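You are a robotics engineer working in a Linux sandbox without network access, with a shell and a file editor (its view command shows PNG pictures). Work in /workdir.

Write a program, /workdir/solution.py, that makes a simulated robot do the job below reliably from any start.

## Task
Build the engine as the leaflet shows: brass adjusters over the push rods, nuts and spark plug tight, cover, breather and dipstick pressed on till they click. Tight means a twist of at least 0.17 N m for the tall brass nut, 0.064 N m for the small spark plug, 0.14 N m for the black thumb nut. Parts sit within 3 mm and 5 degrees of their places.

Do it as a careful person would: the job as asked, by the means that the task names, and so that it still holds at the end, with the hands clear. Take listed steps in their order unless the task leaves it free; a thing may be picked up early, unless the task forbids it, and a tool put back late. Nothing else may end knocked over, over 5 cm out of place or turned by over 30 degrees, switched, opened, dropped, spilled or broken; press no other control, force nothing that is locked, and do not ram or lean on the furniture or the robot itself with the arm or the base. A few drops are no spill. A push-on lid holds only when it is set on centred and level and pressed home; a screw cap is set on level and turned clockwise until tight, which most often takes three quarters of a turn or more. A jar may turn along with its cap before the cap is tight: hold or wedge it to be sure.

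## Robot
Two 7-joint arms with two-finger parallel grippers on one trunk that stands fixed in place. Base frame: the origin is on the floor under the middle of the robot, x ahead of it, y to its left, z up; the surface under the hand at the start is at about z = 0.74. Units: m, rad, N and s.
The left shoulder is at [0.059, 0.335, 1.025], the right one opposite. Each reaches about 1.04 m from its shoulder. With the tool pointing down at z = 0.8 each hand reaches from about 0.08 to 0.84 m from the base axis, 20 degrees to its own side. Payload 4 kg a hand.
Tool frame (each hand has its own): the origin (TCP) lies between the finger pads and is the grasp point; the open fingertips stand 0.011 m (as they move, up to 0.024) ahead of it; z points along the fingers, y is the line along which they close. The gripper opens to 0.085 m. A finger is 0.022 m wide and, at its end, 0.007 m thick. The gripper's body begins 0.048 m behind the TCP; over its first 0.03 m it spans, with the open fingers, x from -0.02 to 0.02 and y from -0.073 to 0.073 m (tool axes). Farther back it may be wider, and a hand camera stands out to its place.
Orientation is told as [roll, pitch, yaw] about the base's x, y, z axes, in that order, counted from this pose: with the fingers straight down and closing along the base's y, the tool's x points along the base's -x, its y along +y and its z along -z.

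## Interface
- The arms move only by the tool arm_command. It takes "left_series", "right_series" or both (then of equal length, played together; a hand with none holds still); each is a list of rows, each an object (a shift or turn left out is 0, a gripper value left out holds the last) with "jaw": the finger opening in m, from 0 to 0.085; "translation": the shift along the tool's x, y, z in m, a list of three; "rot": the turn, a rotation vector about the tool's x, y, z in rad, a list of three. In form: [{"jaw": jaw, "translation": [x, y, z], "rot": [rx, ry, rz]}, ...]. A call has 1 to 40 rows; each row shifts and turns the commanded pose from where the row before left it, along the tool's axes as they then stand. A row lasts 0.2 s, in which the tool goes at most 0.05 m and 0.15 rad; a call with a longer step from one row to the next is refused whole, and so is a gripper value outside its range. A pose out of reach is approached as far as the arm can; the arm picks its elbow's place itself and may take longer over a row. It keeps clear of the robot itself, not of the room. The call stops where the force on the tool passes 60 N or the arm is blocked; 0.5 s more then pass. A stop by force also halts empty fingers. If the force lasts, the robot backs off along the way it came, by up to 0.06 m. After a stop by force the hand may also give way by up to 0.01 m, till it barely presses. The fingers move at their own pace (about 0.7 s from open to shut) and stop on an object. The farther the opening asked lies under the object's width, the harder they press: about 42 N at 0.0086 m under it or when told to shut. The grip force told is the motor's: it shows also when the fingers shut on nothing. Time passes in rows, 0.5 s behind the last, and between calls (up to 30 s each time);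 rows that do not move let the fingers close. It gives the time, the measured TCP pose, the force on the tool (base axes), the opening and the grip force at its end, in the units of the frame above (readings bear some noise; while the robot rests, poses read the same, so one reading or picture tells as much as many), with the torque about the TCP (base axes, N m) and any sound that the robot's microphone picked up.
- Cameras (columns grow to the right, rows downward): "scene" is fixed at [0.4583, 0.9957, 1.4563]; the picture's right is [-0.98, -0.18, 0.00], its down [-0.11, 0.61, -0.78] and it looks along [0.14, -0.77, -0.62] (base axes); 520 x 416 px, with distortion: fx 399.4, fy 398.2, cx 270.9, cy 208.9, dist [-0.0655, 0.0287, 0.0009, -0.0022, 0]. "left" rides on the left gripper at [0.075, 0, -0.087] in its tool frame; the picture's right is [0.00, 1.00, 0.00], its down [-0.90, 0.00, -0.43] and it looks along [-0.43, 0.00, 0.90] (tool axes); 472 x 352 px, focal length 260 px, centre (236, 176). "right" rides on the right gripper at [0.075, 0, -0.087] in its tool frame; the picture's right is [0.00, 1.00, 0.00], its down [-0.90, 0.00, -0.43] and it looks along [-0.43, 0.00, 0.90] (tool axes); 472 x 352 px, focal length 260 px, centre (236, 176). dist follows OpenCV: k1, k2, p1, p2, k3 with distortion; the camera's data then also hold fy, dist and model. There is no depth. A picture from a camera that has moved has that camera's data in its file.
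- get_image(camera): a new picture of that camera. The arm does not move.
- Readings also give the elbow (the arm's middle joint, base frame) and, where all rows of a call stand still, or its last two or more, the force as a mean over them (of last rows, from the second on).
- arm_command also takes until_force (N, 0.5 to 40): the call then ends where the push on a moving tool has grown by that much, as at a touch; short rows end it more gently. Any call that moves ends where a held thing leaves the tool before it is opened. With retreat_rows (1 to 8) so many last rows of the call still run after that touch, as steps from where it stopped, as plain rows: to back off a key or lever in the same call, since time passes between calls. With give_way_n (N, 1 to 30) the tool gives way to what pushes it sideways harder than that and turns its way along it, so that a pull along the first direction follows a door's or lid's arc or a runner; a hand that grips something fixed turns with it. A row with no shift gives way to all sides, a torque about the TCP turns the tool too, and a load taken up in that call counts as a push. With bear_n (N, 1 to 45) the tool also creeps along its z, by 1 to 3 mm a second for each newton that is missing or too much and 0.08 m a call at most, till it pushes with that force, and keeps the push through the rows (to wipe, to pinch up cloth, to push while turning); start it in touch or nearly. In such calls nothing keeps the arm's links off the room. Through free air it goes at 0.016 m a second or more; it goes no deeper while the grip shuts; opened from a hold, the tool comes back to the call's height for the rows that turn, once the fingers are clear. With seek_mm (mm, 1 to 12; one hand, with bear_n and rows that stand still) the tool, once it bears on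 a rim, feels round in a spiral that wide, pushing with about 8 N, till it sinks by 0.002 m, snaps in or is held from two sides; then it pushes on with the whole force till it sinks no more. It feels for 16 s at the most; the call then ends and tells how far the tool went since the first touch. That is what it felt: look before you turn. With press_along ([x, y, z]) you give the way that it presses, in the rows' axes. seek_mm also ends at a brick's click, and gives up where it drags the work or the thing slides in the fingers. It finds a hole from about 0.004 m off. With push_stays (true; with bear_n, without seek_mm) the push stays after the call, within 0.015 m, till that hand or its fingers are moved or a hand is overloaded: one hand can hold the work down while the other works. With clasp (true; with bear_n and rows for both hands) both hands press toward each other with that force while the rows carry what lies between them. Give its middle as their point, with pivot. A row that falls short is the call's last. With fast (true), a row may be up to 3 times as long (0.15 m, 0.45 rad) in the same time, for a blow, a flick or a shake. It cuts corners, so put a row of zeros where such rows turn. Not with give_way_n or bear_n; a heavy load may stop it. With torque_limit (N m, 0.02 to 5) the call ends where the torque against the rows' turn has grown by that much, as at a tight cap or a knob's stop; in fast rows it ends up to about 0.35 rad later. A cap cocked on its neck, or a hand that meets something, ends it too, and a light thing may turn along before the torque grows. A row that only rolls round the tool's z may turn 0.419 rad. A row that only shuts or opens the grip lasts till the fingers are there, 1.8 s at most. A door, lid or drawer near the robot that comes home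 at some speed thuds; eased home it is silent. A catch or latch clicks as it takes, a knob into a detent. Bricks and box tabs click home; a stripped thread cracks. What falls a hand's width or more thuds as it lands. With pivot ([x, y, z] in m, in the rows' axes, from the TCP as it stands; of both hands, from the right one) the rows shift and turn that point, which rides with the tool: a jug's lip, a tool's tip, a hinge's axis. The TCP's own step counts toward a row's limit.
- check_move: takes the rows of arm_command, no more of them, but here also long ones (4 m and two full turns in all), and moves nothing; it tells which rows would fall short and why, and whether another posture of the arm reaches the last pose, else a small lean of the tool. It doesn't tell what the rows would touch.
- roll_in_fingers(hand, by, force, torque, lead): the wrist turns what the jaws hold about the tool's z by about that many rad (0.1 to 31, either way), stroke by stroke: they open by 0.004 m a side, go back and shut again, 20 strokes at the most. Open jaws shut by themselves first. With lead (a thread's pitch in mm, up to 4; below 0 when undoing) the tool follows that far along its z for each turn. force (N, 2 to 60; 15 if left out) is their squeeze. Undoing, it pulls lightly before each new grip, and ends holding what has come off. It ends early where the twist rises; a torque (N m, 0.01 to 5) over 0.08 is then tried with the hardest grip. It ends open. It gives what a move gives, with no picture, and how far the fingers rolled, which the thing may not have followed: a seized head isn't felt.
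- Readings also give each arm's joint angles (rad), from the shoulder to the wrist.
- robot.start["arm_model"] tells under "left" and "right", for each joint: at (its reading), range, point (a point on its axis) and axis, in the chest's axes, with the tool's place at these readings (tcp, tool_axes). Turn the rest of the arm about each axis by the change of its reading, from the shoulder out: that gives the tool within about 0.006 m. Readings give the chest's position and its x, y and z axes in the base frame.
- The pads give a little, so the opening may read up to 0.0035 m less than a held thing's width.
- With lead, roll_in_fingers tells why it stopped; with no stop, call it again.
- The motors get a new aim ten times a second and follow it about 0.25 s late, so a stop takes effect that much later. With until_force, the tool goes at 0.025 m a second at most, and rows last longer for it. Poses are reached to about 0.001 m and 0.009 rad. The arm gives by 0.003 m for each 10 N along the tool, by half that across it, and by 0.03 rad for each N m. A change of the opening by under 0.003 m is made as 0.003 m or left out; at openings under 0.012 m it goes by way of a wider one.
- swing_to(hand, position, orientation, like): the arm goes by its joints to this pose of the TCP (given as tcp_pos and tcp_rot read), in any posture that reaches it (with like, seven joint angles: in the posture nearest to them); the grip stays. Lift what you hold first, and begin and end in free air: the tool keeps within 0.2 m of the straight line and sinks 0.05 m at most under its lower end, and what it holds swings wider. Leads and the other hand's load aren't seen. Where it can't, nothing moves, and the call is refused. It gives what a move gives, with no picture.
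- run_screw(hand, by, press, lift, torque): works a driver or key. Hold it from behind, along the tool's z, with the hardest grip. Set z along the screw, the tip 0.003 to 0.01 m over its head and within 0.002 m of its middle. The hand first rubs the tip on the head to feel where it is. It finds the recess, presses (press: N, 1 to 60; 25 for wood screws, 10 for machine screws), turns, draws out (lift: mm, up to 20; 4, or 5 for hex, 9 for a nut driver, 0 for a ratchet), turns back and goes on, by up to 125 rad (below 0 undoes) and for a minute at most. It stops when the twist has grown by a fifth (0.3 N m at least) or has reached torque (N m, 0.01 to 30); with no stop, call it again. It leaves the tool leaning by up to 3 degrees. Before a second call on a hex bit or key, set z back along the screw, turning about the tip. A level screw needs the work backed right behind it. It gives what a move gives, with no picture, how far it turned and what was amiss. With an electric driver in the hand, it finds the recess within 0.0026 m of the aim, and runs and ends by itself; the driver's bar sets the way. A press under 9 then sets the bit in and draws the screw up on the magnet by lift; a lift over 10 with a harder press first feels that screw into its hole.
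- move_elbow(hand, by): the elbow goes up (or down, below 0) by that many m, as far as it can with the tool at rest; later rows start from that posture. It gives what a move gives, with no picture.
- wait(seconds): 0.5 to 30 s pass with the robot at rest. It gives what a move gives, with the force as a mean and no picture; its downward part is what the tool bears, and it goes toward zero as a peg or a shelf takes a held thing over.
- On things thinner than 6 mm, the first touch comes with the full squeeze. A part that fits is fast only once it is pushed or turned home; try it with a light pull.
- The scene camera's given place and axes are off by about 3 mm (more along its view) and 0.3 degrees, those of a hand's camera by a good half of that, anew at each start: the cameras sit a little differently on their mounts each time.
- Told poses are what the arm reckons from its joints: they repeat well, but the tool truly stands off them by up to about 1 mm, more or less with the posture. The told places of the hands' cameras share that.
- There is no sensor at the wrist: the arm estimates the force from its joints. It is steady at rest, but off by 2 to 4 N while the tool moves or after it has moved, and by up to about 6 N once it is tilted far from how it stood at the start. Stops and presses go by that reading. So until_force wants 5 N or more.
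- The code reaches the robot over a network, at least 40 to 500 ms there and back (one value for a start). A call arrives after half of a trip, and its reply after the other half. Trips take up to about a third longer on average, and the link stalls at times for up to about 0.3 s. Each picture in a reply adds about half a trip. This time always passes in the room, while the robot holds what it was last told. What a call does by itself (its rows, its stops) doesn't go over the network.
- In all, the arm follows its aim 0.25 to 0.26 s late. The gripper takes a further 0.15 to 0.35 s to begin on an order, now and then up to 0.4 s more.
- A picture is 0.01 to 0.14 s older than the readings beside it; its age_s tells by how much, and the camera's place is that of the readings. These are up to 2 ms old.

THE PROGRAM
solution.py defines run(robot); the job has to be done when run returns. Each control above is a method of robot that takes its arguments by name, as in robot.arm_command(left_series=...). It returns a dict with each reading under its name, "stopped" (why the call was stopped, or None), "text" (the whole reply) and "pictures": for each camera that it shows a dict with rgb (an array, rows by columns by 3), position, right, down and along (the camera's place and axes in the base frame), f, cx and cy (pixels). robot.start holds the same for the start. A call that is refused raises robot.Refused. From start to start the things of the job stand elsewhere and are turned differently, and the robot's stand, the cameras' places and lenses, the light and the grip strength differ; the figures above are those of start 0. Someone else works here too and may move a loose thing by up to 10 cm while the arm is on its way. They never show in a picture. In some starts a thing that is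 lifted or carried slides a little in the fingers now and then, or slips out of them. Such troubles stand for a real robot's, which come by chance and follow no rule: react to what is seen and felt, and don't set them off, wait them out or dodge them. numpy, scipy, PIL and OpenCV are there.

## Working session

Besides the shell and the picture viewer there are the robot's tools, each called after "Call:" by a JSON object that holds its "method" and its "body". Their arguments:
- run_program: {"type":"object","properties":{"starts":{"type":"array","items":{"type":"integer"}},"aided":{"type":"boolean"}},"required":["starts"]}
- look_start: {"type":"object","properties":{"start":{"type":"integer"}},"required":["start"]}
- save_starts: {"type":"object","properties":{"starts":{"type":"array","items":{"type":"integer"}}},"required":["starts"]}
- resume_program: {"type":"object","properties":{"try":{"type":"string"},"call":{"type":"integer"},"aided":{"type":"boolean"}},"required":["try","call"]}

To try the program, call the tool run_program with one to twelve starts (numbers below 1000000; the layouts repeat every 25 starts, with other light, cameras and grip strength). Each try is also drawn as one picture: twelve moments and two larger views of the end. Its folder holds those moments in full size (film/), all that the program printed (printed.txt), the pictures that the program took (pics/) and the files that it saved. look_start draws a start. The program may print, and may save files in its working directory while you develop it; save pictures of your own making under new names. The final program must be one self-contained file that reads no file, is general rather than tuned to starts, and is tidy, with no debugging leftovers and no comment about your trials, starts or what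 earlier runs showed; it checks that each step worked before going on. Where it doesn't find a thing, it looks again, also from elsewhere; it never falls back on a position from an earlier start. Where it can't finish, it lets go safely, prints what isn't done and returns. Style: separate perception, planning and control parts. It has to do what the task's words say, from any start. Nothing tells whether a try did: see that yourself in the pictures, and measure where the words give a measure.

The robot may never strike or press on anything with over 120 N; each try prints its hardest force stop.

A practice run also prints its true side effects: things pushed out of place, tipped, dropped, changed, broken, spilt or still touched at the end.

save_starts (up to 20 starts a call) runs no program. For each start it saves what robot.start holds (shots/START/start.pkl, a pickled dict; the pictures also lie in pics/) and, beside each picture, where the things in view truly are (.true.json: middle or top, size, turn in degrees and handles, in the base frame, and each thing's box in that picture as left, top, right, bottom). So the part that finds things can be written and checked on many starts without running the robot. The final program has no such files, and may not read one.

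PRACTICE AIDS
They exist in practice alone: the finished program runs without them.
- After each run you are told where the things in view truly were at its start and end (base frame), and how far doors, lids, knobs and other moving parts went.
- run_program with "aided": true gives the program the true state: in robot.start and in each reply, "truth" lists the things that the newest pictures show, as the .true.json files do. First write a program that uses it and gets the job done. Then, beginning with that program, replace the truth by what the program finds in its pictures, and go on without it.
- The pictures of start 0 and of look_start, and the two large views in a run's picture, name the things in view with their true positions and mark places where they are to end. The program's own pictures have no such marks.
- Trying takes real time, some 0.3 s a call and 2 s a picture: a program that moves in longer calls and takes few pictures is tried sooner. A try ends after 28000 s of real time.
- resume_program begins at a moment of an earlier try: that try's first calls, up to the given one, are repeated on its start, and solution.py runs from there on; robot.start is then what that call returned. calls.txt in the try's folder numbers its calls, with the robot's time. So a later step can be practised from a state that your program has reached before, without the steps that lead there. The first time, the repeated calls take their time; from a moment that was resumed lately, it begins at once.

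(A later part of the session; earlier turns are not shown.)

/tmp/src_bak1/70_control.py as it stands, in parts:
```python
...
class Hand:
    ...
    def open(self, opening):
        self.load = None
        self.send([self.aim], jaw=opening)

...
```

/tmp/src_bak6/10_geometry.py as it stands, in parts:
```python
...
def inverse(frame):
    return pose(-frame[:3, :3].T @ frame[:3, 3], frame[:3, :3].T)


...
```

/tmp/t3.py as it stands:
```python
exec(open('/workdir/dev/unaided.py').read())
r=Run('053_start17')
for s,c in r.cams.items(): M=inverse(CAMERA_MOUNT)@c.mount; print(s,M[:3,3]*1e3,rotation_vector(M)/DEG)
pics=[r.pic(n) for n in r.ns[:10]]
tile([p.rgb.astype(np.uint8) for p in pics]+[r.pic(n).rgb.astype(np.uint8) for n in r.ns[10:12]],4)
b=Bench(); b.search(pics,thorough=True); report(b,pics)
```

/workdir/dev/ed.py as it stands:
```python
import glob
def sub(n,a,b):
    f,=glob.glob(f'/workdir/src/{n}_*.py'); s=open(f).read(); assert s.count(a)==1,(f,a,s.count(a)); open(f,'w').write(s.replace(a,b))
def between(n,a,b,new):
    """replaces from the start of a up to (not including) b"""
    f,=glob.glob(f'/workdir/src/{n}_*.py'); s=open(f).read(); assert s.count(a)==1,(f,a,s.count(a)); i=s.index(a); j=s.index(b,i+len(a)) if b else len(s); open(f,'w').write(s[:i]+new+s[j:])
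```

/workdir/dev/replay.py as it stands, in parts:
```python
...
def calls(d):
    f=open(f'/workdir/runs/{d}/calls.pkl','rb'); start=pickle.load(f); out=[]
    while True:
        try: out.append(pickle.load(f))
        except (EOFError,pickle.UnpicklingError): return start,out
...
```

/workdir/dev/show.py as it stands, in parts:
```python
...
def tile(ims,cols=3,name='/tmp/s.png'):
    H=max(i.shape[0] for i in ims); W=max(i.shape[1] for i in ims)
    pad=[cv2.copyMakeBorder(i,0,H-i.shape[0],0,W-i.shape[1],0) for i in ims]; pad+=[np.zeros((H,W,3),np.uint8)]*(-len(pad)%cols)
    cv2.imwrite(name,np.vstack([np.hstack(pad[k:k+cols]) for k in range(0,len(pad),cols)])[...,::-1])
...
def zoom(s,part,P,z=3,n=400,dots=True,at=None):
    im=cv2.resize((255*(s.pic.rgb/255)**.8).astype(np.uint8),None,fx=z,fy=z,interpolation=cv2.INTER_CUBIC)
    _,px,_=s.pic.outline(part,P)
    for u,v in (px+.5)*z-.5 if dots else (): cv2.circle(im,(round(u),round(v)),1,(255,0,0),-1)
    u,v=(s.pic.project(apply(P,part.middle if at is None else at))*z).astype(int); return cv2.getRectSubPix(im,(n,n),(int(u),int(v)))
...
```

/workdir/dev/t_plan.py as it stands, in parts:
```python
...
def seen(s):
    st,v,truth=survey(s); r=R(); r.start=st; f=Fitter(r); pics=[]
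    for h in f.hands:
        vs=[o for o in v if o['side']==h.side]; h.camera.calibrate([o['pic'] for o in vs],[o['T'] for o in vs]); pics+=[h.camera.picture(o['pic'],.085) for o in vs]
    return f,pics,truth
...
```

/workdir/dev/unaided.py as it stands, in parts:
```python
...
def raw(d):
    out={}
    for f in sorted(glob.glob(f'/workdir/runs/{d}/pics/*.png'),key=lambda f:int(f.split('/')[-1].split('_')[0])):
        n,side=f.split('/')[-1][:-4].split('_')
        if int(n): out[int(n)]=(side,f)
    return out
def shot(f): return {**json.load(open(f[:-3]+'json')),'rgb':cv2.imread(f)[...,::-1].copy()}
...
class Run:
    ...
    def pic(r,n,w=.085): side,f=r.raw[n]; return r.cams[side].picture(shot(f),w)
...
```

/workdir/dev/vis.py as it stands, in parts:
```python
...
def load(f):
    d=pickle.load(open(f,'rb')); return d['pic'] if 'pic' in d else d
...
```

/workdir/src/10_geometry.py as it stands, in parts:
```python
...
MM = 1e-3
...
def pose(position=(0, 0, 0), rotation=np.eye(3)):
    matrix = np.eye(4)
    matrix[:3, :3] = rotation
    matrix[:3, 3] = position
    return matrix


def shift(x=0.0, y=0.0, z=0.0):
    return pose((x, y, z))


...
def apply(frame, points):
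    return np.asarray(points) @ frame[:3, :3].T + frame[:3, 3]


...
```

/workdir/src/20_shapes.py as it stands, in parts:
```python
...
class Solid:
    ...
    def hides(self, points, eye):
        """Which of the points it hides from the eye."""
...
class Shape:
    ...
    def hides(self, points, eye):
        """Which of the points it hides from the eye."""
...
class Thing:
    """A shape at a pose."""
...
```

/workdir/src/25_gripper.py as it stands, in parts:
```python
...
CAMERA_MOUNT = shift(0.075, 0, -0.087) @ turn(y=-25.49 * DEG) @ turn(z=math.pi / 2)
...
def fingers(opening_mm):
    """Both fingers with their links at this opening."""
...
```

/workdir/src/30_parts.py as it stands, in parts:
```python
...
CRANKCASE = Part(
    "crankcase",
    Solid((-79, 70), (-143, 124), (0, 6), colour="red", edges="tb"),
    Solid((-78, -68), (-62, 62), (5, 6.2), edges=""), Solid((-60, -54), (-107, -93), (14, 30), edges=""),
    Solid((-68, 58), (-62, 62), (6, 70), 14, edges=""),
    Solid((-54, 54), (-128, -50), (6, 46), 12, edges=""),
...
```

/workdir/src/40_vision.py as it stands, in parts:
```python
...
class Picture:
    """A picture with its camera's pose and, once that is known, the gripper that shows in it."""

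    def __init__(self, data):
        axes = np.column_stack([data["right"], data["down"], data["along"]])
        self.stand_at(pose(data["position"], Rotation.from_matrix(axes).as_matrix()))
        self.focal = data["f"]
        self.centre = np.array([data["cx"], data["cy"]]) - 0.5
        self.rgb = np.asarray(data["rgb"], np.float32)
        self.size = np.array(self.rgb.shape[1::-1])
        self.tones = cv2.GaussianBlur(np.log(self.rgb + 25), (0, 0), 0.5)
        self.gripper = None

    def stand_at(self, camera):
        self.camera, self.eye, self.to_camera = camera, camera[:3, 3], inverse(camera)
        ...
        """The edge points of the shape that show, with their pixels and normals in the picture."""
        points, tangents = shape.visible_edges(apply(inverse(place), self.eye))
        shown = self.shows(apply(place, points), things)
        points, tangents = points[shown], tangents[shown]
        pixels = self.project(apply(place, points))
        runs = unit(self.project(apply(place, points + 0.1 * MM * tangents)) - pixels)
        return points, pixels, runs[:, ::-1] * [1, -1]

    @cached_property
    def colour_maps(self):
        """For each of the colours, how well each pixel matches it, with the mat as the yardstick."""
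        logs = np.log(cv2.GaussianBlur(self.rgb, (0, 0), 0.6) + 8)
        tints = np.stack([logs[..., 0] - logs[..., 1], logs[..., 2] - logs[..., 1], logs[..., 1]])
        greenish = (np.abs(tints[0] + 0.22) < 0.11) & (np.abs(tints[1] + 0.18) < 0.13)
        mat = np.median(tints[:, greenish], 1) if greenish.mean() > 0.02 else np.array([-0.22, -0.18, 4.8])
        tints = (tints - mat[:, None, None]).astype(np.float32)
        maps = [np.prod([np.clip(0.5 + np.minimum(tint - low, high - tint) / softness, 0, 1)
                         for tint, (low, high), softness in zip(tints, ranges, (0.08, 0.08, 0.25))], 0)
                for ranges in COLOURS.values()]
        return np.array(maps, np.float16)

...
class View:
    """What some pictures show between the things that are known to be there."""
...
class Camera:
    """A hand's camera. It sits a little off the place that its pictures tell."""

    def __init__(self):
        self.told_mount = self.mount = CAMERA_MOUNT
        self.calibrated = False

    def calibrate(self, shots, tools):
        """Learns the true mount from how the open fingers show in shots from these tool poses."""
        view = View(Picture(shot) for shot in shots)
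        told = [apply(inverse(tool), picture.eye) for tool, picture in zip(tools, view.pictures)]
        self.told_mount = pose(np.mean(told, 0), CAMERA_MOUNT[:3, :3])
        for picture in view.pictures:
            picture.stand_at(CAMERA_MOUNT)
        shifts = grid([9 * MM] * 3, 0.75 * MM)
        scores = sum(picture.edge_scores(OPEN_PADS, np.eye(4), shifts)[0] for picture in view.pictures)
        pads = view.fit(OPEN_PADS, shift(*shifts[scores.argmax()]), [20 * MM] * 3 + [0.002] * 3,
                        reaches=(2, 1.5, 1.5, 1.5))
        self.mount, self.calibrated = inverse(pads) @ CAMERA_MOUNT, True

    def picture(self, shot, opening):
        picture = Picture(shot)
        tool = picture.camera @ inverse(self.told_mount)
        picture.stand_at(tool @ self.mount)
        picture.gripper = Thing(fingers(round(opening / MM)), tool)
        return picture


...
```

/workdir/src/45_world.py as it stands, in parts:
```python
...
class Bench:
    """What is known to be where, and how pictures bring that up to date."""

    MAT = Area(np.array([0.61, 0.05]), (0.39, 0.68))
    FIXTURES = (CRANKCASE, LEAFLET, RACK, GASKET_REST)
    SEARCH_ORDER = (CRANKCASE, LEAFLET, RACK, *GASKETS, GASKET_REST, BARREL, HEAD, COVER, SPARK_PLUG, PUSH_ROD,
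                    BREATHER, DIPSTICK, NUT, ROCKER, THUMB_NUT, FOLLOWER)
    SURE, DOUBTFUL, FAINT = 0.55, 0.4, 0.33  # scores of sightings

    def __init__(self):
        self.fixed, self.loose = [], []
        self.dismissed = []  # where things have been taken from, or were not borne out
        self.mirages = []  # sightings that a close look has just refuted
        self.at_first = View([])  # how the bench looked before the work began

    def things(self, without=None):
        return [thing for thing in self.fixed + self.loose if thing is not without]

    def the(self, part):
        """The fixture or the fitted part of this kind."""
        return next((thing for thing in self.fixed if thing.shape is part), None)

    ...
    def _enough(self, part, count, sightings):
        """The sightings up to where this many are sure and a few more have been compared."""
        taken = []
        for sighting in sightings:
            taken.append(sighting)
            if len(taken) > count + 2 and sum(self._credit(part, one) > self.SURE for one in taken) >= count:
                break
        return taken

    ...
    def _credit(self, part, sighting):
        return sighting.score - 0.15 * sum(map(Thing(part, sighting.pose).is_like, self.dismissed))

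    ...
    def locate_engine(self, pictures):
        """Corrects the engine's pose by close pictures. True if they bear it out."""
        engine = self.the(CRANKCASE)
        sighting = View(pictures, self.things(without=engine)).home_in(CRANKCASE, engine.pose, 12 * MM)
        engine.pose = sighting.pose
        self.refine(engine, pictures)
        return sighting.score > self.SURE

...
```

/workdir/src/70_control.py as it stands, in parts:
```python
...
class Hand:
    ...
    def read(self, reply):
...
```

View /tmp/s.png

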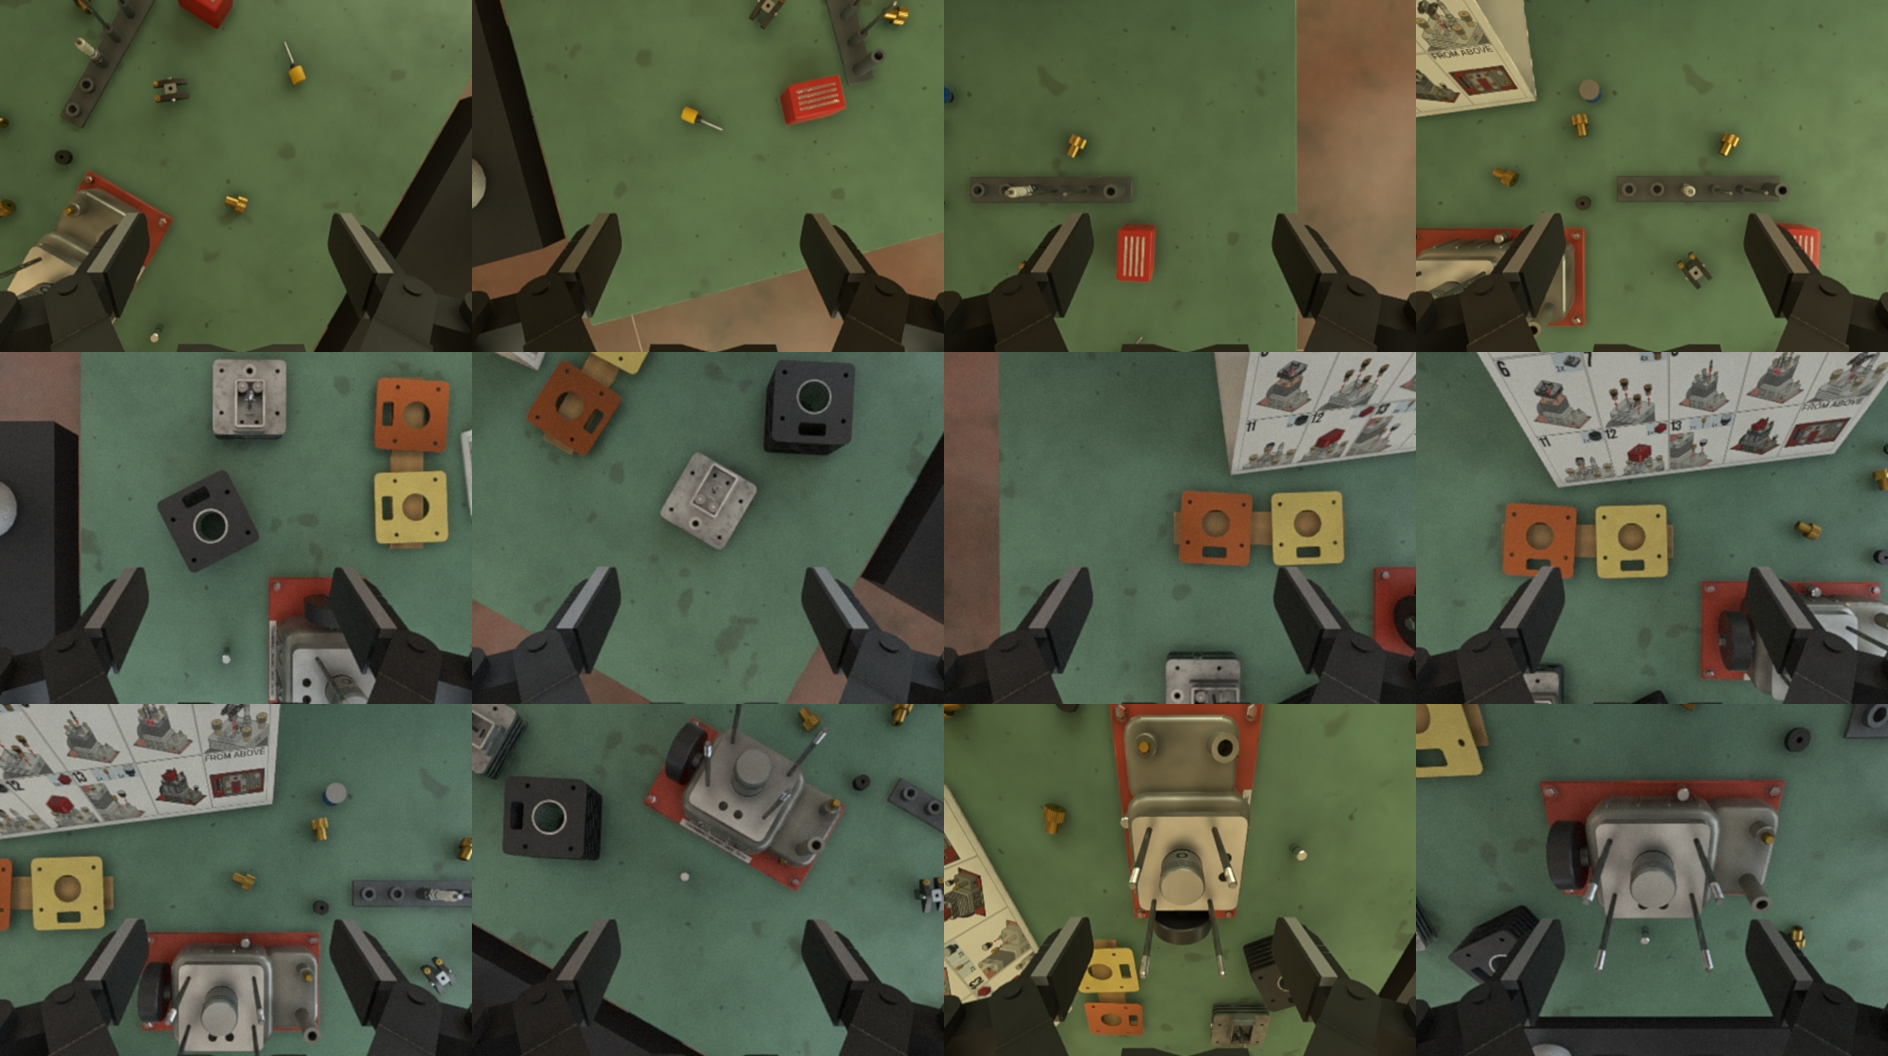

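```bash
cd /workdir && export OMP_NUM_THREADS=1 && cp -r src dev/versions/src_v2 && python3 - <<'E'
exec(open('/workdir/dev/ed.py').read())
sub(40,'''    """A picture with its camera's pose and, once that is known, the gripper that shows in it."""

    def __init__(self, data):''','''    """A picture with its camera's pose and, once these are known, the tint that the mat has to that
    camera and the gripper that shows in it."""

    def __init__(self, data):''')
sub(40,'''        self.gripper = None

    def stand_at''','''        self.mat_tint = self.gripper = None

    def stand_at''')
between(40,'''    @cached_property
    def colour_maps(self):''','''        tints = (tints - mat[''','''    def tints(self):
        """For each pixel, log(red / green), log(blue / green) and log(green)."""
        logs = np.log(cv2.GaussianBlur(self.rgb, (0, 0), 0.6) + 8)
        return np.stack([logs[..., 0] - logs[..., 1], logs[..., 2] - logs[..., 1], logs[..., 1]])

    @cached_property
    def colour_maps(self):
        """For each of the colours, how well each pixel matches it, with the mat as the yardstick."""
        tints = self.tints()
        greenish = (np.abs(tints[0] - self.mat_tint[0]) < 0.11) & (np.abs(tints[1] - self.mat_tint[1]) < 0.13)
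        mat = np.median(tints[:, greenish], 1) if greenish.mean() > 0.02 else self.mat_tint
''')
sub(40,'''    """A hand's camera. It sits a little off the place that its pictures tell."""

    def __init__(self):
        self.told_mount = self.mount = CAMERA_MOUNT
''','''    """A hand's camera. It sits a little off the place that its pictures tell, and has a colour cast."""

    def __init__(self):
        self.told_mount = self.mount = CAMERA_MOUNT
        self.mat_tint = np.array([-0.22, -0.18, 4.8])
''')
sub(40,'''        """Learns the true mount from how the open fingers show in shots from these tool poses."""
        view = View(Picture(shot) for shot in shots)
''','''        """Learns the mat's tint from shots that show mostly mat, taken from these tool poses,
        and the true mount from how the open fingers show in them."""
        view = View(Picture(shot) for shot in shots)
        self.mat_tint = np.median([picture.tints()[:, :picture.size[1] // 2] for picture in view.pictures], (0, 2, 3))
''')
sub(40,'''        picture.gripper = Thing(fingers(round(opening / MM)), tool)
''','''        picture.mat_tint, picture.gripper = self.mat_tint, Thing(fingers(round(opening / MM)), tool)
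''')
E
cat > /tmp/t4.py <<'E'
exec(open('/workdir/dev/unaided.py').read())
np.set_printoptions(precision=2)
def stats(name,ss):
    ps=[Picture(s) for s in ss]; T=np.array([p.tints()[:,:176] for p in ps]); m=np.median(T,(0,2,3))
    g=(np.abs(T[:,0]-m[0])<.11)&(np.abs(T[:,1]-m[1])<.13); m2=np.array([np.median(T[:,k][g]) for k in range(3)])
    # gripper's black links as a neutral
    L=np.array([p.tints()[:,315:340,60:110] for p in ps]); print(name,m,m2,'share %.2f'%g.mean(),'link',np.median(L,(0,2,3))-m2)
for d in sorted(glob.glob('/workdir/runs/05[23]_*')):
    d=d.split('/')[-1]; r=raw(d); ns=list(r)[:10]
    for side in ('right','left'):
        if len(ns)==10: stats(d+side[0],[shot(r[n][1]) for n in ns if r[n][0]==side])
for d in sorted(glob.glob('/workdir/runs/051_*')+glob.glob('/workdir/runs/046_*')):
    d=d.split('/')[-1]
    try: st,c=calls(d)
    except Exception as e: print(d,e); continue
    ims=[(k['camera'],dec(o)['pictures'][k['camera']]) for n,k,o in c[:60] if n=='get_image'][:10]
    for side in ('right','left'): stats(d+side[0],[s for k,s in ims if k==side])
E
ls runs/051_start259; python3 /tmp/t4.py; sed -i '/^tile/d' /tmp/t3.py; time python3 /tmp/t3.py
```

```text
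calls.pkl
calls.txt
ctx.pkl
film
film.png
log.txt
pics
printed.txt
solution.py
052_start12r [-0.19 -0.18  4.93] [-0.2  -0.18  4.94] share 0.82 link [ 0.28  0.1  -0.92]
052_start12l [-0.2  -0.16  4.84] [-0.21 -0.17  4.84] share 0.62 link [ 0.27  0.11 -0.8 ]
052_start13r [-0.25 -0.16  4.79] [-0.25 -0.16  4.8 ] share 0.79 link [ 0.25  0.12 -1.  ]
052_start13l [-0.23 -0.15  4.75] [-0.24 -0.15  4.75] share 0.61 link [ 0.27  0.11 -0.95]
052_start14r [-0.25 -0.17  4.79] [-0.26 -0.17  4.8 ] share 0.84 link [ 0.26  0.11 -0.99]
052_start14l [-0.23 -0.19  4.69] [-0.25 -0.2   4.69] share 0.62 link [ 0.26  0.13 -1.01]
052_start15r [-0.18 -0.2   4.67] [-0.18 -0.21  4.69] share 0.76 link [ 0.26  0.13 -1.2 ]
052_start15l [-0.21 -0.19  4.65] [-0.22 -0.19  4.67] share 0.65 link [ 0.26  0.13 -0.99]
053_start16r [-0.26 -0.18  4.9 ] [-0.26 -0.18  4.92] share 0.84 link [ 0.26  0.13 -1.07]
053_start16l [-0.2  -0.2   4.85] [-0.22 -0.21  4.86] share 0.61 link [ 0.26  0.14 -1.07]
053_start17r [-0.17 -0.42  4.7 ] [-0.17 -0.43  4.71] share 0.81 link [ 0.3   0.08 -0.96]
053_start17l [-0.2  -0.17  4.66] [-0.23 -0.19  4.66] share 0.58 link [ 0.27  0.11 -0.82]
053_start18r [-0.18 -0.21  4.65] [-0.19 -0.21  4.67] share 0.82 link [ 0.26  0.13 -1.17]
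053_start18l [-0.14 -0.24  4.72] [-0.16 -0.25  4.72] share 0.58 link [ 0.25  0.13 -0.99]
053_start19r [-0.22 -0.16  4.82] [-0.23 -0.17  4.82] share 0.82 link [ 0.26  0.14 -1.09]
053_start19l [-0.17 -0.16  4.8 ] [-0.18 -0.18  4.8 ] share 0.60 link [ 0.26  0.12 -1.  ]
046_start0r [-0.23 -0.15  4.92] [-0.23 -0.16  4.93] share 0.83 link [ 0.27  0.14 -1.11]
046_start0l [-0.2  -0.17  4.87] [-0.22 -0.18  4.87] share 0.60 link [ 0.26  0.13 -0.92]
046_start126r [-0.25 -0.13  4.9 ] [-0.26 -0.13  4.91] share 0.79 link [ 0.26  0.14 -1.08]
046_start126l [-0.24 -0.11  4.98] [-0.26 -0.12  4.98] share 0.58 link [ 0.26  0.12 -1.  ]
046_start202r [-0.24 -0.22  4.88] [-0.24 -0.23  4.9 ] share 0.77 link [ 0.26  0.14 -1.16]
046_start202l [-0.22 -0.22  4.95] [-0.23 -0.22  4.96] share 0.61 link [ 0.25  0.13 -1.03]
046_start204r [-0.17 -0.19  4.81] [-0.18 -0.19  4.83] share 0.76 link [ 0.26  0.14 -1.13]
046_start204l [-0.18 -0.16  4.87] [-0.2  -0.17  4.89] share 0.62 link [ 0.27  0.12 -1.05]
051_start252r [-0.23 -0.19  4.69] [-0.24 -0.2   4.7 ] share 0.77 link [ 0.25  0.14 -1.13]
051_start252l [-0.19 -0.2   4.7 ] [-0.21 -0.21  4.72] share 0.61 link [ 0.26  0.13 -1.03]
051_start254r [-0.27 -0.19  4.9 ] [-0.27 -0.19  4.92] share 0.77 link [ 0.27  0.12 -1.09]
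051_start254l [-0.23 -0.19  4.93] [-0.24 -0.2   4.94] share 0.62 link [ 0.26  0.12 -0.98]
051_start257r [-0.22 -0.2   4.86] [-0.23 -0.21  4.87] share 0.80 link [ 0.28  0.11 -1.02]
051_start257l [-0.18 -0.21  4.83] [-0.2  -0.23  4.82] share 0.55 link [ 0.27  0.12 -0.83]
051_start259r [-0.17 -0.21  4.66] [-0.17 -0.21  4.67] share 0.83 link [ 0.28  0.11 -1.12]
051_start259l [-0.15 -0.2   4.69] [-0.17 -0.22  4.69] share 0.56 link [ 0.27  0.12 -0.96]
right [-1.2  0.9 -1.5] [ 0.  -0.1 -0.1]
left [-1.5  0.3  0.2] [ 0.1 -0.  -0.1]
  crankcase      [565.4  90.5 828.5] up 1.00 yaw 0 0.78 (0.68/0.89)
  leaflet        [907.9 247.9 872.1] up 1.00 yaw 7 0.84 (0.79/0.90)
  rack           [ 699.9 -219.2  765.5] up 1.00 yaw 0 0.65 (0.46/0.90)
  gasket rest    [700.8 404.4 746. ] up 1.00 yaw -179 0.64 (0.55/0.75)
  base gasket    [700.2 331.7 752.8] up 1.00 yaw 1 0.91 (0.83/1.00)
  head gasket    [699.7 467.7 752.8] up 1.00 yaw -3 0.85 (0.72/0.99)
  barrel         [403.2 309.4 768. ] up 1.00 yaw -63 0.87 (0.77/0.99)
  cylinder head  [458.9 487.7 774.5] up 1.00 yaw 90 0.83 (0.68/1.00)
  rocker cover   [ 611.1 -355.1  762.5] up 1.00 yaw -3 0.88 (0.78/0.99)
  spark plug     [ 699.8 -198.2  780. ] up 1.00 yaw 0 0.64 (0.43/0.96)
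  push rod       [ 699.9 -282.2  791. ] up 1.00 yaw 0 0.69 (0.50/0.96)
  push rod       [ 699.9 -240.2  791. ] up 1.00 yaw 0 0.68 (0.46/1.00)
  breather       [843.4 -59.5 754.6] up 1.00 yaw 0 0.78 (0.66/0.93)
  dipstick       [ 452.8 -340.3  749.6] up 0.00 yaw -40 0.67 (0.56/0.81)
  brass nut      [719.8  71.9 750.9] up 0.00 yaw 66 0.65 (0.44/0.96)
  brass nut      [795.1 -43.8 750.9] up 0.00 yaw -173 0.57 (0.33/0.98)
  brass nut      [ 765.8 -260.8  750.9] up 0.00 yaw 154 0.53 (0.31/0.91)
  brass nut      [ 420.6 -114.3  750.9] up 0.00 yaw 13 0.52 (0.29/0.93)
  rocker         [ 582.6 -210.4  756.2] up 1.00 yaw -142 0.55 (0.41/0.72)
  thumb nut      [679.2 -44.6 747. ] up 1.00 yaw 0 0.78 (0.69/0.88)
  cam follower   [425.8 112.6 754. ] up 1.00 yaw 0 0.77 (0.59/1.00)
  cam follower   [ 714.5 -198.9  757.5] up 1.00 yaw 0 0.57 (0.33/1.00)
  missing []
real	1m17.703s
user	1m17.146s
sys	0m0.548s
```

```bash
cd /workdir && export OMP_NUM_THREADS=1 && python3 - <<'E'
exec(open('/workdir/dev/ed.py').read())
sub(45,'''        """The sightings up to where this many are sure and a few more have been compared."""''','''        """The sightings up to where this many are plain and a few more have been compared."""''')
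sub(45,'''sum(self._credit(part, one) > self.SURE for one in taken)''','''sum(self._credit(part, one) > self.PLAIN for one in taken)''')
sub(45,'''SURE, DOUBTFUL, FAINT = 0.55, 0.4, 0.33''','''PLAIN, SURE, DOUBTFUL, FAINT = 0.63, 0.55, 0.4, 0.33''')
E
cat >> /tmp/t3.py <<'E'
b.locate_engine([r.pic(n) for n in r.ns[10:13]]); print(b.the(CRANKCASE).pose[:3,3]*1e3)
pickle.dump([(t.shape.name,t.pose) for t in b.things()],open('/workdir/dev/bench17.pkl','wb'))
E
python3 /tmp/t3.py > /tmp/t3.txt 2>&1 &
cat > /tmp/t5.py <<'E'
exec(open('/workdir/dev/unaided.py').read())
r=Run('053_start17'); P=shift(.6318,.0683,.746); E=shift(.57,.1,.74); c=apply(P,[0,0,.02]); seen=[]; ims=[]
for n in r.ns:
    j=json.load(open(r.raw[n][1][:-3]+'json')); e=np.array(j['position']); v=c-e; z=v@j['along']
    if z<.05 or abs(v@j['right'])/z>.85 or not -.63<(v@j['down'])/z<.3 or np.linalg.norm(v)>.36 or Thing(CRANKCASE,E).hides(c[None]+[.004,0,.006],e)[0]: continue
    if all(np.linalg.norm(e-s)>.04 for s in seen):
        seen.append(e); print(n,e*1e3)
        class s: pic=r.pic(n)
        ims.append(zoom(s,CRANKCASE,E,z=4,n=380,at=apply(inverse(E),c)))
tile(ims[:12],4)
E
python3 /tmp/t5.py; wait; tail -6 /tmp/t3.txt
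```

```text
59 [ 689.    98.5 1048.2]
492 [601.6 281.2 954.2]
2212 [593.8 177.9 996.5]
2412 [707.8 205.6 966.3]
  rocker         [ 582.6 -210.4  756.2] up 1.00 yaw -142 0.55 (0.41/0.72)
  thumb nut      [679.2 -44.6 747. ] up 1.00 yaw 0 0.78 (0.69/0.88)
  cam follower   [425.8 112.6 754. ] up 1.00 yaw 0 0.77 (0.59/1.00)
  cam follower   [ 714.5 -198.9  757.5] up 1.00 yaw 0 0.57 (0.33/1.00)
  missing []
[569.7 100.1 740. ]
```

View /tmp/s.png

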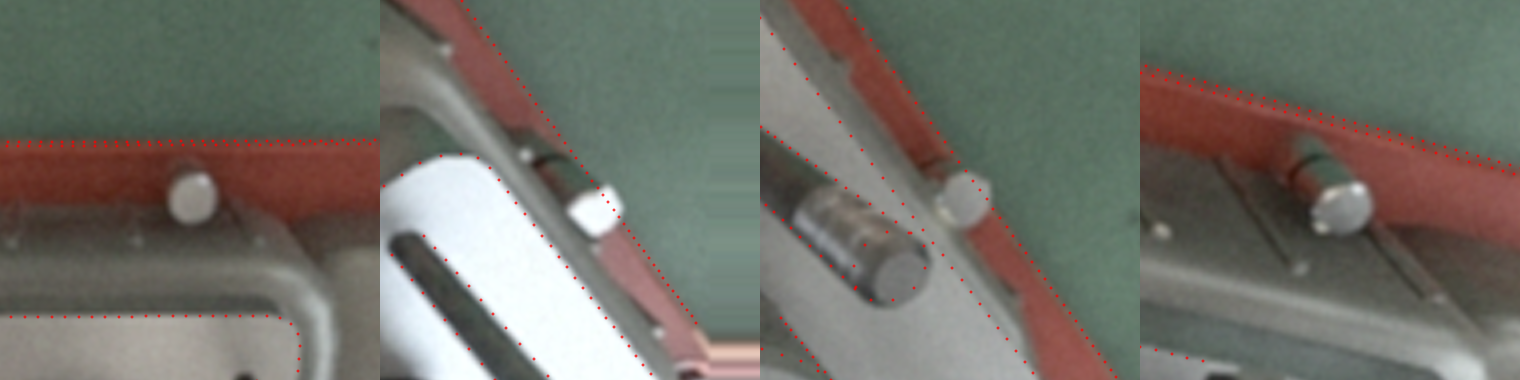

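```bash
cd /workdir; wc -l src/* solution.py; diff -r src dev/versions/src_v2 | head -150
```

```text
   125 src/10_geometry.py
   244 src/20_shapes.py
    41 src/25_gripper.py
   173 src/30_parts.py
   117 src/35_steps.py
   368 src/40_vision.py
   244 src/45_world.py
    89 src/50_kinematics.py
   362 src/55_planning.py
   220 src/70_control.py
   383 src/80_job.py
  2358 solution.py
  4724 total
diff -r src/40_vision.py dev/versions/src_v2/40_vision.py
8,9c8
<     """A picture with its camera's pose and, once these are known, the tint that the mat has to that
<     camera and the gripper that shows in it."""
---
>     """A picture with its camera's pose and, once that is known, the gripper that shows in it."""
19c18
<         self.mat_tint = self.gripper = None
---
>         self.gripper = None
53,57d51
<     def tints(self):
<         """For each pixel, log(red / green), log(blue / green) and log(green)."""
<         logs = np.log(cv2.GaussianBlur(self.rgb, (0, 0), 0.6) + 8)
<         return np.stack([logs[..., 0] - logs[..., 1], logs[..., 2] - logs[..., 1], logs[..., 1]])
< 
61,63c55,58
<         tints = self.tints()
<         greenish = (np.abs(tints[0] - self.mat_tint[0]) < 0.11) & (np.abs(tints[1] - self.mat_tint[1]) < 0.13)
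<         mat = np.median(tints[:, greenish], 1) if greenish.mean() > 0.02 else self.mat_tint
---
>         logs = np.log(cv2.GaussianBlur(self.rgb, (0, 0), 0.6) + 8)
>         tints = np.stack([logs[..., 0] - logs[..., 1], logs[..., 2] - logs[..., 1], logs[..., 1]])
>         greenish = (np.abs(tints[0] + 0.22) < 0.11) & (np.abs(tints[1] + 0.18) < 0.13)
>         mat = np.median(tints[:, greenish], 1) if greenish.mean() > 0.02 else np.array([-0.22, -0.18, 4.8])
326c321
<     """A hand's camera. It sits a little off the place that its pictures tell, and has a colour cast."""
---
>     """A hand's camera. It sits a little off the place that its pictures tell."""
330d324
<         self.mat_tint = np.array([-0.22, -0.18, 4.8])
334,335c328
<         """Learns the mat's tint from shots that show mostly mat, taken from these tool poses,
<         and the true mount from how the open fingers show in them."""
---
>         """Learns the true mount from how the open fingers show in shots from these tool poses."""
337d329
<         self.mat_tint = np.median([picture.tints()[:, :picture.size[1] // 2] for picture in view.pictures], (0, 2, 3))
352c344
<         picture.mat_tint, picture.gripper = self.mat_tint, Thing(fingers(round(opening / MM)), tool)
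---
>         picture.gripper = Thing(fingers(round(opening / MM)), tool)
diff -r src/45_world.py dev/versions/src_v2/45_world.py
50c50
<     PLAIN, SURE, DOUBTFUL, FAINT = 0.63, 0.55, 0.4, 0.33  # scores of sightings
---
>     SURE, DOUBTFUL, FAINT = 0.55, 0.4, 0.33  # scores of sightings
126c126
<         """The sightings up to where this many are plain and a few more have been compared."""
---
>         """The sightings up to where this many are sure and a few more have been compared."""
130c130
<             if len(taken) > count + 2 and sum(self._credit(part, one) > self.PLAIN for one in taken) >= count:
---
>             if len(taken) > count + 2 and sum(self._credit(part, one) > self.SURE for one in taken) >= count:
```

```bash
cd /workdir; cat src/45_world*
```

```text
class HeightMap:
    """How high the things reach at each place of the bench, each grown sideways by a margin."""

    CORNER, EXTENT = np.array([0.1, -0.8]), np.array([1.0, 1.7])

    def __init__(self, things, margin, floor=TABLE):
        self.cell = max(margin / 4, MM)
        self.heights = np.full((self.EXTENT / self.cell).astype(int), floor, np.float32)
        for thing in things:
            points = apply(thing.pose, thing.shape.skin)
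            np.maximum.at(self.heights, self._cells(points), points[:, 2].astype(np.float32))
        size = 2 * round(margin / self.cell) + 1
        disc = cv2.getStructuringElement(cv2.MORPH_ELLIPSE if size > 3 else cv2.MORPH_RECT, (size, size))
        self.heights = cv2.dilate(self.heights, disc)

    def _cells(self, points):
        return tuple(np.clip(((points[..., axis] - self.CORNER[axis]) / self.cell).astype(np.int32),
                             0, self.heights.shape[axis] - 1) for axis in (0, 1))

    def under(self, points):
        return self.heights[self._cells(points)]

    def clearance(self, frames, points):
        """For each of the frames, how far its points stay above the things."""
        frames = np.asarray(frames, np.float32).reshape(-1, 4, 4)
        least = [np.zeros(0)]
        for first in range(0, len(frames), 100):
            batch = frames[first:first + 100]
            placed = points.astype(np.float32) @ batch[:, :3, :3].transpose(0, 2, 1) + batch[:, None, :3, 3]
            least.append((placed[..., 2] - self.under(placed)).min(1))
        return np.concatenate(least)


@dataclass
class Area:
    """Where to search: this far to each side of a middle."""
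    middle: np.ndarray
    spans: tuple


class Bench:
    """What is known to be where, and how pictures bring that up to date."""

    MAT = Area(np.array([0.61, 0.05]), (0.39, 0.68))
    FIXTURES = (CRANKCASE, LEAFLET, RACK, GASKET_REST)
    SEARCH_ORDER = (CRANKCASE, LEAFLET, RACK, *GASKETS, GASKET_REST, BARREL, HEAD, COVER, SPARK_PLUG, PUSH_ROD,
                    BREATHER, DIPSTICK, NUT, ROCKER, THUMB_NUT, FOLLOWER)
    PLAIN, SURE, DOUBTFUL, FAINT = 0.63, 0.55, 0.4, 0.33  # scores of sightings

    def __init__(self):
        self.fixed, self.loose = [], []
        self.dismissed = []  # where things have been taken from, or were not borne out
        self.mirages = []  # sightings that a close look has just refuted
        self.at_first = View([])  # how the bench looked before the work began

    def things(self, without=None):
        return [thing for thing in self.fixed + self.loose if thing is not without]

    def the(self, part):
        """The fixture or the fitted part of this kind."""
        return next((thing for thing in self.fixed if thing.shape is part), None)

    def missing(self):
        """How many of each part are neither fitted nor known to lie somewhere."""
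        return KIT - Counter(thing.shape for thing in self.things())

    def sockets(self, part):
        """The poses in which a part of this kind may stand in the rack."""
        rack = self.the(RACK)
        return [rack.pose @ socket for socket in RACKED[part][0]] if rack and part in RACKED else []

    def is_racked(self, thing):
        return any(gap(socket, thing.pose)[0] < MM for socket in self.sockets(thing.shape))

    def forget(self, thing):
        """Takes a loose thing off the list; sightings at its place count for less from now on."""
        self.loose.remove(thing)
        self.dismissed.append(Thing(thing.shape, thing.pose))

    # --- Finding things ---

    def search(self, pictures, area=MAT, thorough=False):
        """Adds what is missing, as far as the pictures show it in this area, and gives what it added.
        A thorough search takes in the fixtures' low parts too, and is slower to reject a sighting."""
        known = self.things()
        for part in self.SEARCH_ORDER:
            count = int(not self.the(part)) if part in self.FIXTURES else self.missing()[part]
            for sighting in self._sightings(part, count, pictures, area, thorough) if count else ():
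                thing = Thing(part, sighting.pose)
                worth = sighting.score if thorough else self._credit(part, sighting)
                if count and worth > self.FAINT and not self._overlaps(thing):
                    (self.fixed if part in self.FIXTURES else self.loose).append(thing)
                    count -= 1
        return [thing for thing in self.loose if thing not in known]

    def remember(self, pictures):
        """Keeps the first pictures, to tell a part that has fallen from what merely looks like one."""
        self.at_first = View(pictures, map(copy.copy, self.things()))

    def _sightings(self, part, count, pictures, area, thorough):
        """Sightings of the part, the best first; other attitudes than the usual one are tried at need."""
        def ranks(sightings, bonus):
            credible = (sighting for sighting in sightings if not self._is_mirage(part, sighting, thorough))
            return [(self._credit(part, one) + bonus, one) for one in self._enough(part, count, credible)]

        things = self.things()
        view = View([picture.discounted(things) for picture in pictures], things)
        spots, rests = self._spots(part, area, things, 6 * MM * thorough), self._rests(part)
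        if self.sockets(part):
            usual = (View(pictures, things).best_for(part, socket).judge(part, socket) for socket in self.sockets(part))
        else:
            usual = view.search(part, rests.pop(0), spots, count + 20)
        ranked = ranks(usual, 0.15)
        count -= sum(rank > self.SURE + 0.15 for rank, _ in ranked)
        for rest in rests if count > 0 else ():
            ranked += ranks(view.search(part, rest, spots, count + 12), 0)
        return [sighting for _, sighting in sorted(ranked, key=lambda pair: -pair[0])]

    @staticmethod
    def _rests(part):
        return [raised(UPRIGHT, GASKET_LEVEL)] * (part in GASKETS) + part.rests

    def _enough(self, part, count, sightings):
        """The sightings up to where this many are plain and a few more have been compared."""
        taken = []
        for sighting in sightings:
            taken.append(sighting)
            if len(taken) > count + 2 and sum(self._credit(part, one) > self.PLAIN for one in taken) >= count:
                break
        return taken

    def _is_mirage(self, part, sighting, thorough):
        """Whether the sighting is impossible or refuted, or showed at first too, when all such parts were elsewhere."""
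        seen = Thing(part, sighting.pose)
        if self._overlaps(seen) or any(map(seen.is_like, self.mirages)):
            return True
        parts = [thing for thing in self.at_first.things if thing.shape in KIT]
        all_seen = 0 < sum(thing.shape is part for thing in parts) == KIT[part]
        trusted = thorough and sighting.score > self.SURE
        if trusted or not all_seen or any(thing.distance(seen.middle) < 0.01 for thing in parts):
            return False
        before = self.at_first.best_for(part, sighting.pose).settle(part, sighting.pose, 2 * MM, 0.05)
        return before.score > 0.6 * sighting.score

    def _credit(self, part, sighting):
        return sighting.score - 0.15 * sum(map(Thing(part, sighting.pose).is_like, self.dismissed))

    def _spots(self, part, area, things, height):
        """Places in the area where the part could lie between the things, or on them up to this height."""
        spots = np.array([*area.middle[:2], TABLE]) + grid(area.spans, np.clip(part.radius / 7, 2.5 * MM, 12 * MM))
        supports = [thing for thing in things
                    if part not in self.FIXTURES and (thing.shape is not GASKET_REST or part not in GASKETS)]
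        spots[:, 2] = HeightMap(supports, MM).under(spots)
        on_mat = (np.abs(spots[:, :2] - self.MAT.middle) <= self.MAT.spans).all(1)
        spots = spots[on_mat & (spots[:, 2] < TABLE + height + MM)]
        leaflet = self.the(LEAFLET)
        return spots[leaflet.distance(spots) > 8 * MM] if leaflet else spots

    def _overlaps(self, thing):
        points = apply(raised(thing.pose, MM), some_of(thing.shape.skin, 200))
        others = self.loose if self.is_racked(thing) else self.things()
        return any(np.mean(other.distance(points) < 0) > 0.2 for other in others)

    # --- Keeping track of things ---

    def in_view(self, picture, share=0.8):
        """The loose things of which the picture should show this much."""
        return [thing for thing in self.loose
                if picture.share_of(thing.shape, thing.pose, self.things(without=thing)) > share]

    def review(self, thing, pictures, reach=6 * MM, either_way=False, least=DOUBTFUL):
        """Corrects the pose of a loose thing if the pictures show it within reach, and then gives the
        sighting. What stands in the rack is mostly hidden by it, and is left for the fingers to confirm."""
        part, view = thing.shape, View(pictures, self.things(without=thing))
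        if self.is_racked(thing):
            self.refine(thing, pictures)
            return view.judge(part, thing.pose)
        if either_way:
            sighting = view.identify(part, thing.pose, reach)
        else:
            sighting = view.settle(part, thing.pose, reach, reach / part.radius)
        if sighting.score < least:
            return None
        thing.pose = sighting.pose
        return sighting

    def reconsider(self, thing, pictures):
        """Works out anew, from pictures of several sides, how a thing lies that may have fallen.
        True if they bear it out; otherwise it is forgotten."""
        part, things = thing.shape, self.things(without=thing)
        rough, view = View([picture.discounted(things) for picture in pictures], things), View(pictures, things)
        spots = self._spots(part, Area(thing.middle, (0.01 + part.radius / 2,) * 2), things, thing.lowest - TABLE)
        places = [thing.pose] + [sighting.pose for rest in self._rests(part)
                                 for sighting in rough.search(part, rest, spots, 3)]
        best = max((view.judge(part, place) for place in places), key=lambda sighting: sighting.score)
        propped = view.settle_freely(part, best.pose)
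        racked = self.is_racked(Thing(part, best.pose))
        if propped.score > best.score + 0.06 and not racked:
            best = propped
        if best.score > (self.SURE if racked else self.DOUBTFUL):
            thing.pose = best.pose
        else:
            self.loose.remove(thing)
            self.mirages.append(thing)
        return thing in self.loose

    def refine(self, thing, pictures):
        """Fits the pose of a thing to the pictures. What stands in the rack goes by the rack."""
        racked = list(filter(self.is_racked, self.loose))
        leader, riders = (self.the(RACK), racked) if thing in racked else (thing, [])
        view = View(pictures, self.things(without=leader))
        freedom = (3 * MM, 3 * MM, 0, 0, 0, 0.03 * leader.shape.can_turn(leader.pose))
        correction = view.fit(leader.shape, leader.pose, freedom) @ inverse(leader.pose)
        for moved in (leader, *riders):
            moved.pose = correction @ moved.pose

    # --- The engine ---

    def locate_engine(self, pictures):
        """Corrects the engine's pose by close pictures. True if they bear it out."""
        engine = self.the(CRANKCASE)
        sighting = View(pictures, self.things(without=engine)).home_in(CRANKCASE, engine.pose, 12 * MM)
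        engine.pose = sighting.pose
        self.refine(engine, pictures)
        return sighting.score > self.SURE

    def seat(self, step):
        return self.the(CRANKCASE).pose @ step.seat

    def drift(self, host, picture, others=()):
        """The small shift from where the host is held to be to where this picture shows it."""
        thing = self.the(host)
        view = View([picture], [*self.things(without=thing), *others])
        seen = view.fit(host, thing.pose, (0.7 * MM, 0.7 * MM, 0.3 * MM, 0, 0, 0.004))
        return seen @ inverse(thing.pose)

    def sight_at(self, part, places, pictures):
        """The best sighting of the part close to one of these poses on the engine."""
        view = View(pictures, self.things())
        freedom = (MM, MM, 2 * MM, 0.01, 0.01, 0.03 * part.can_turn(places[0]))
        return max((view.judge(part, view.fit(part, place, freedom)) for place in places),
                   key=lambda sighting: sighting.score)
```

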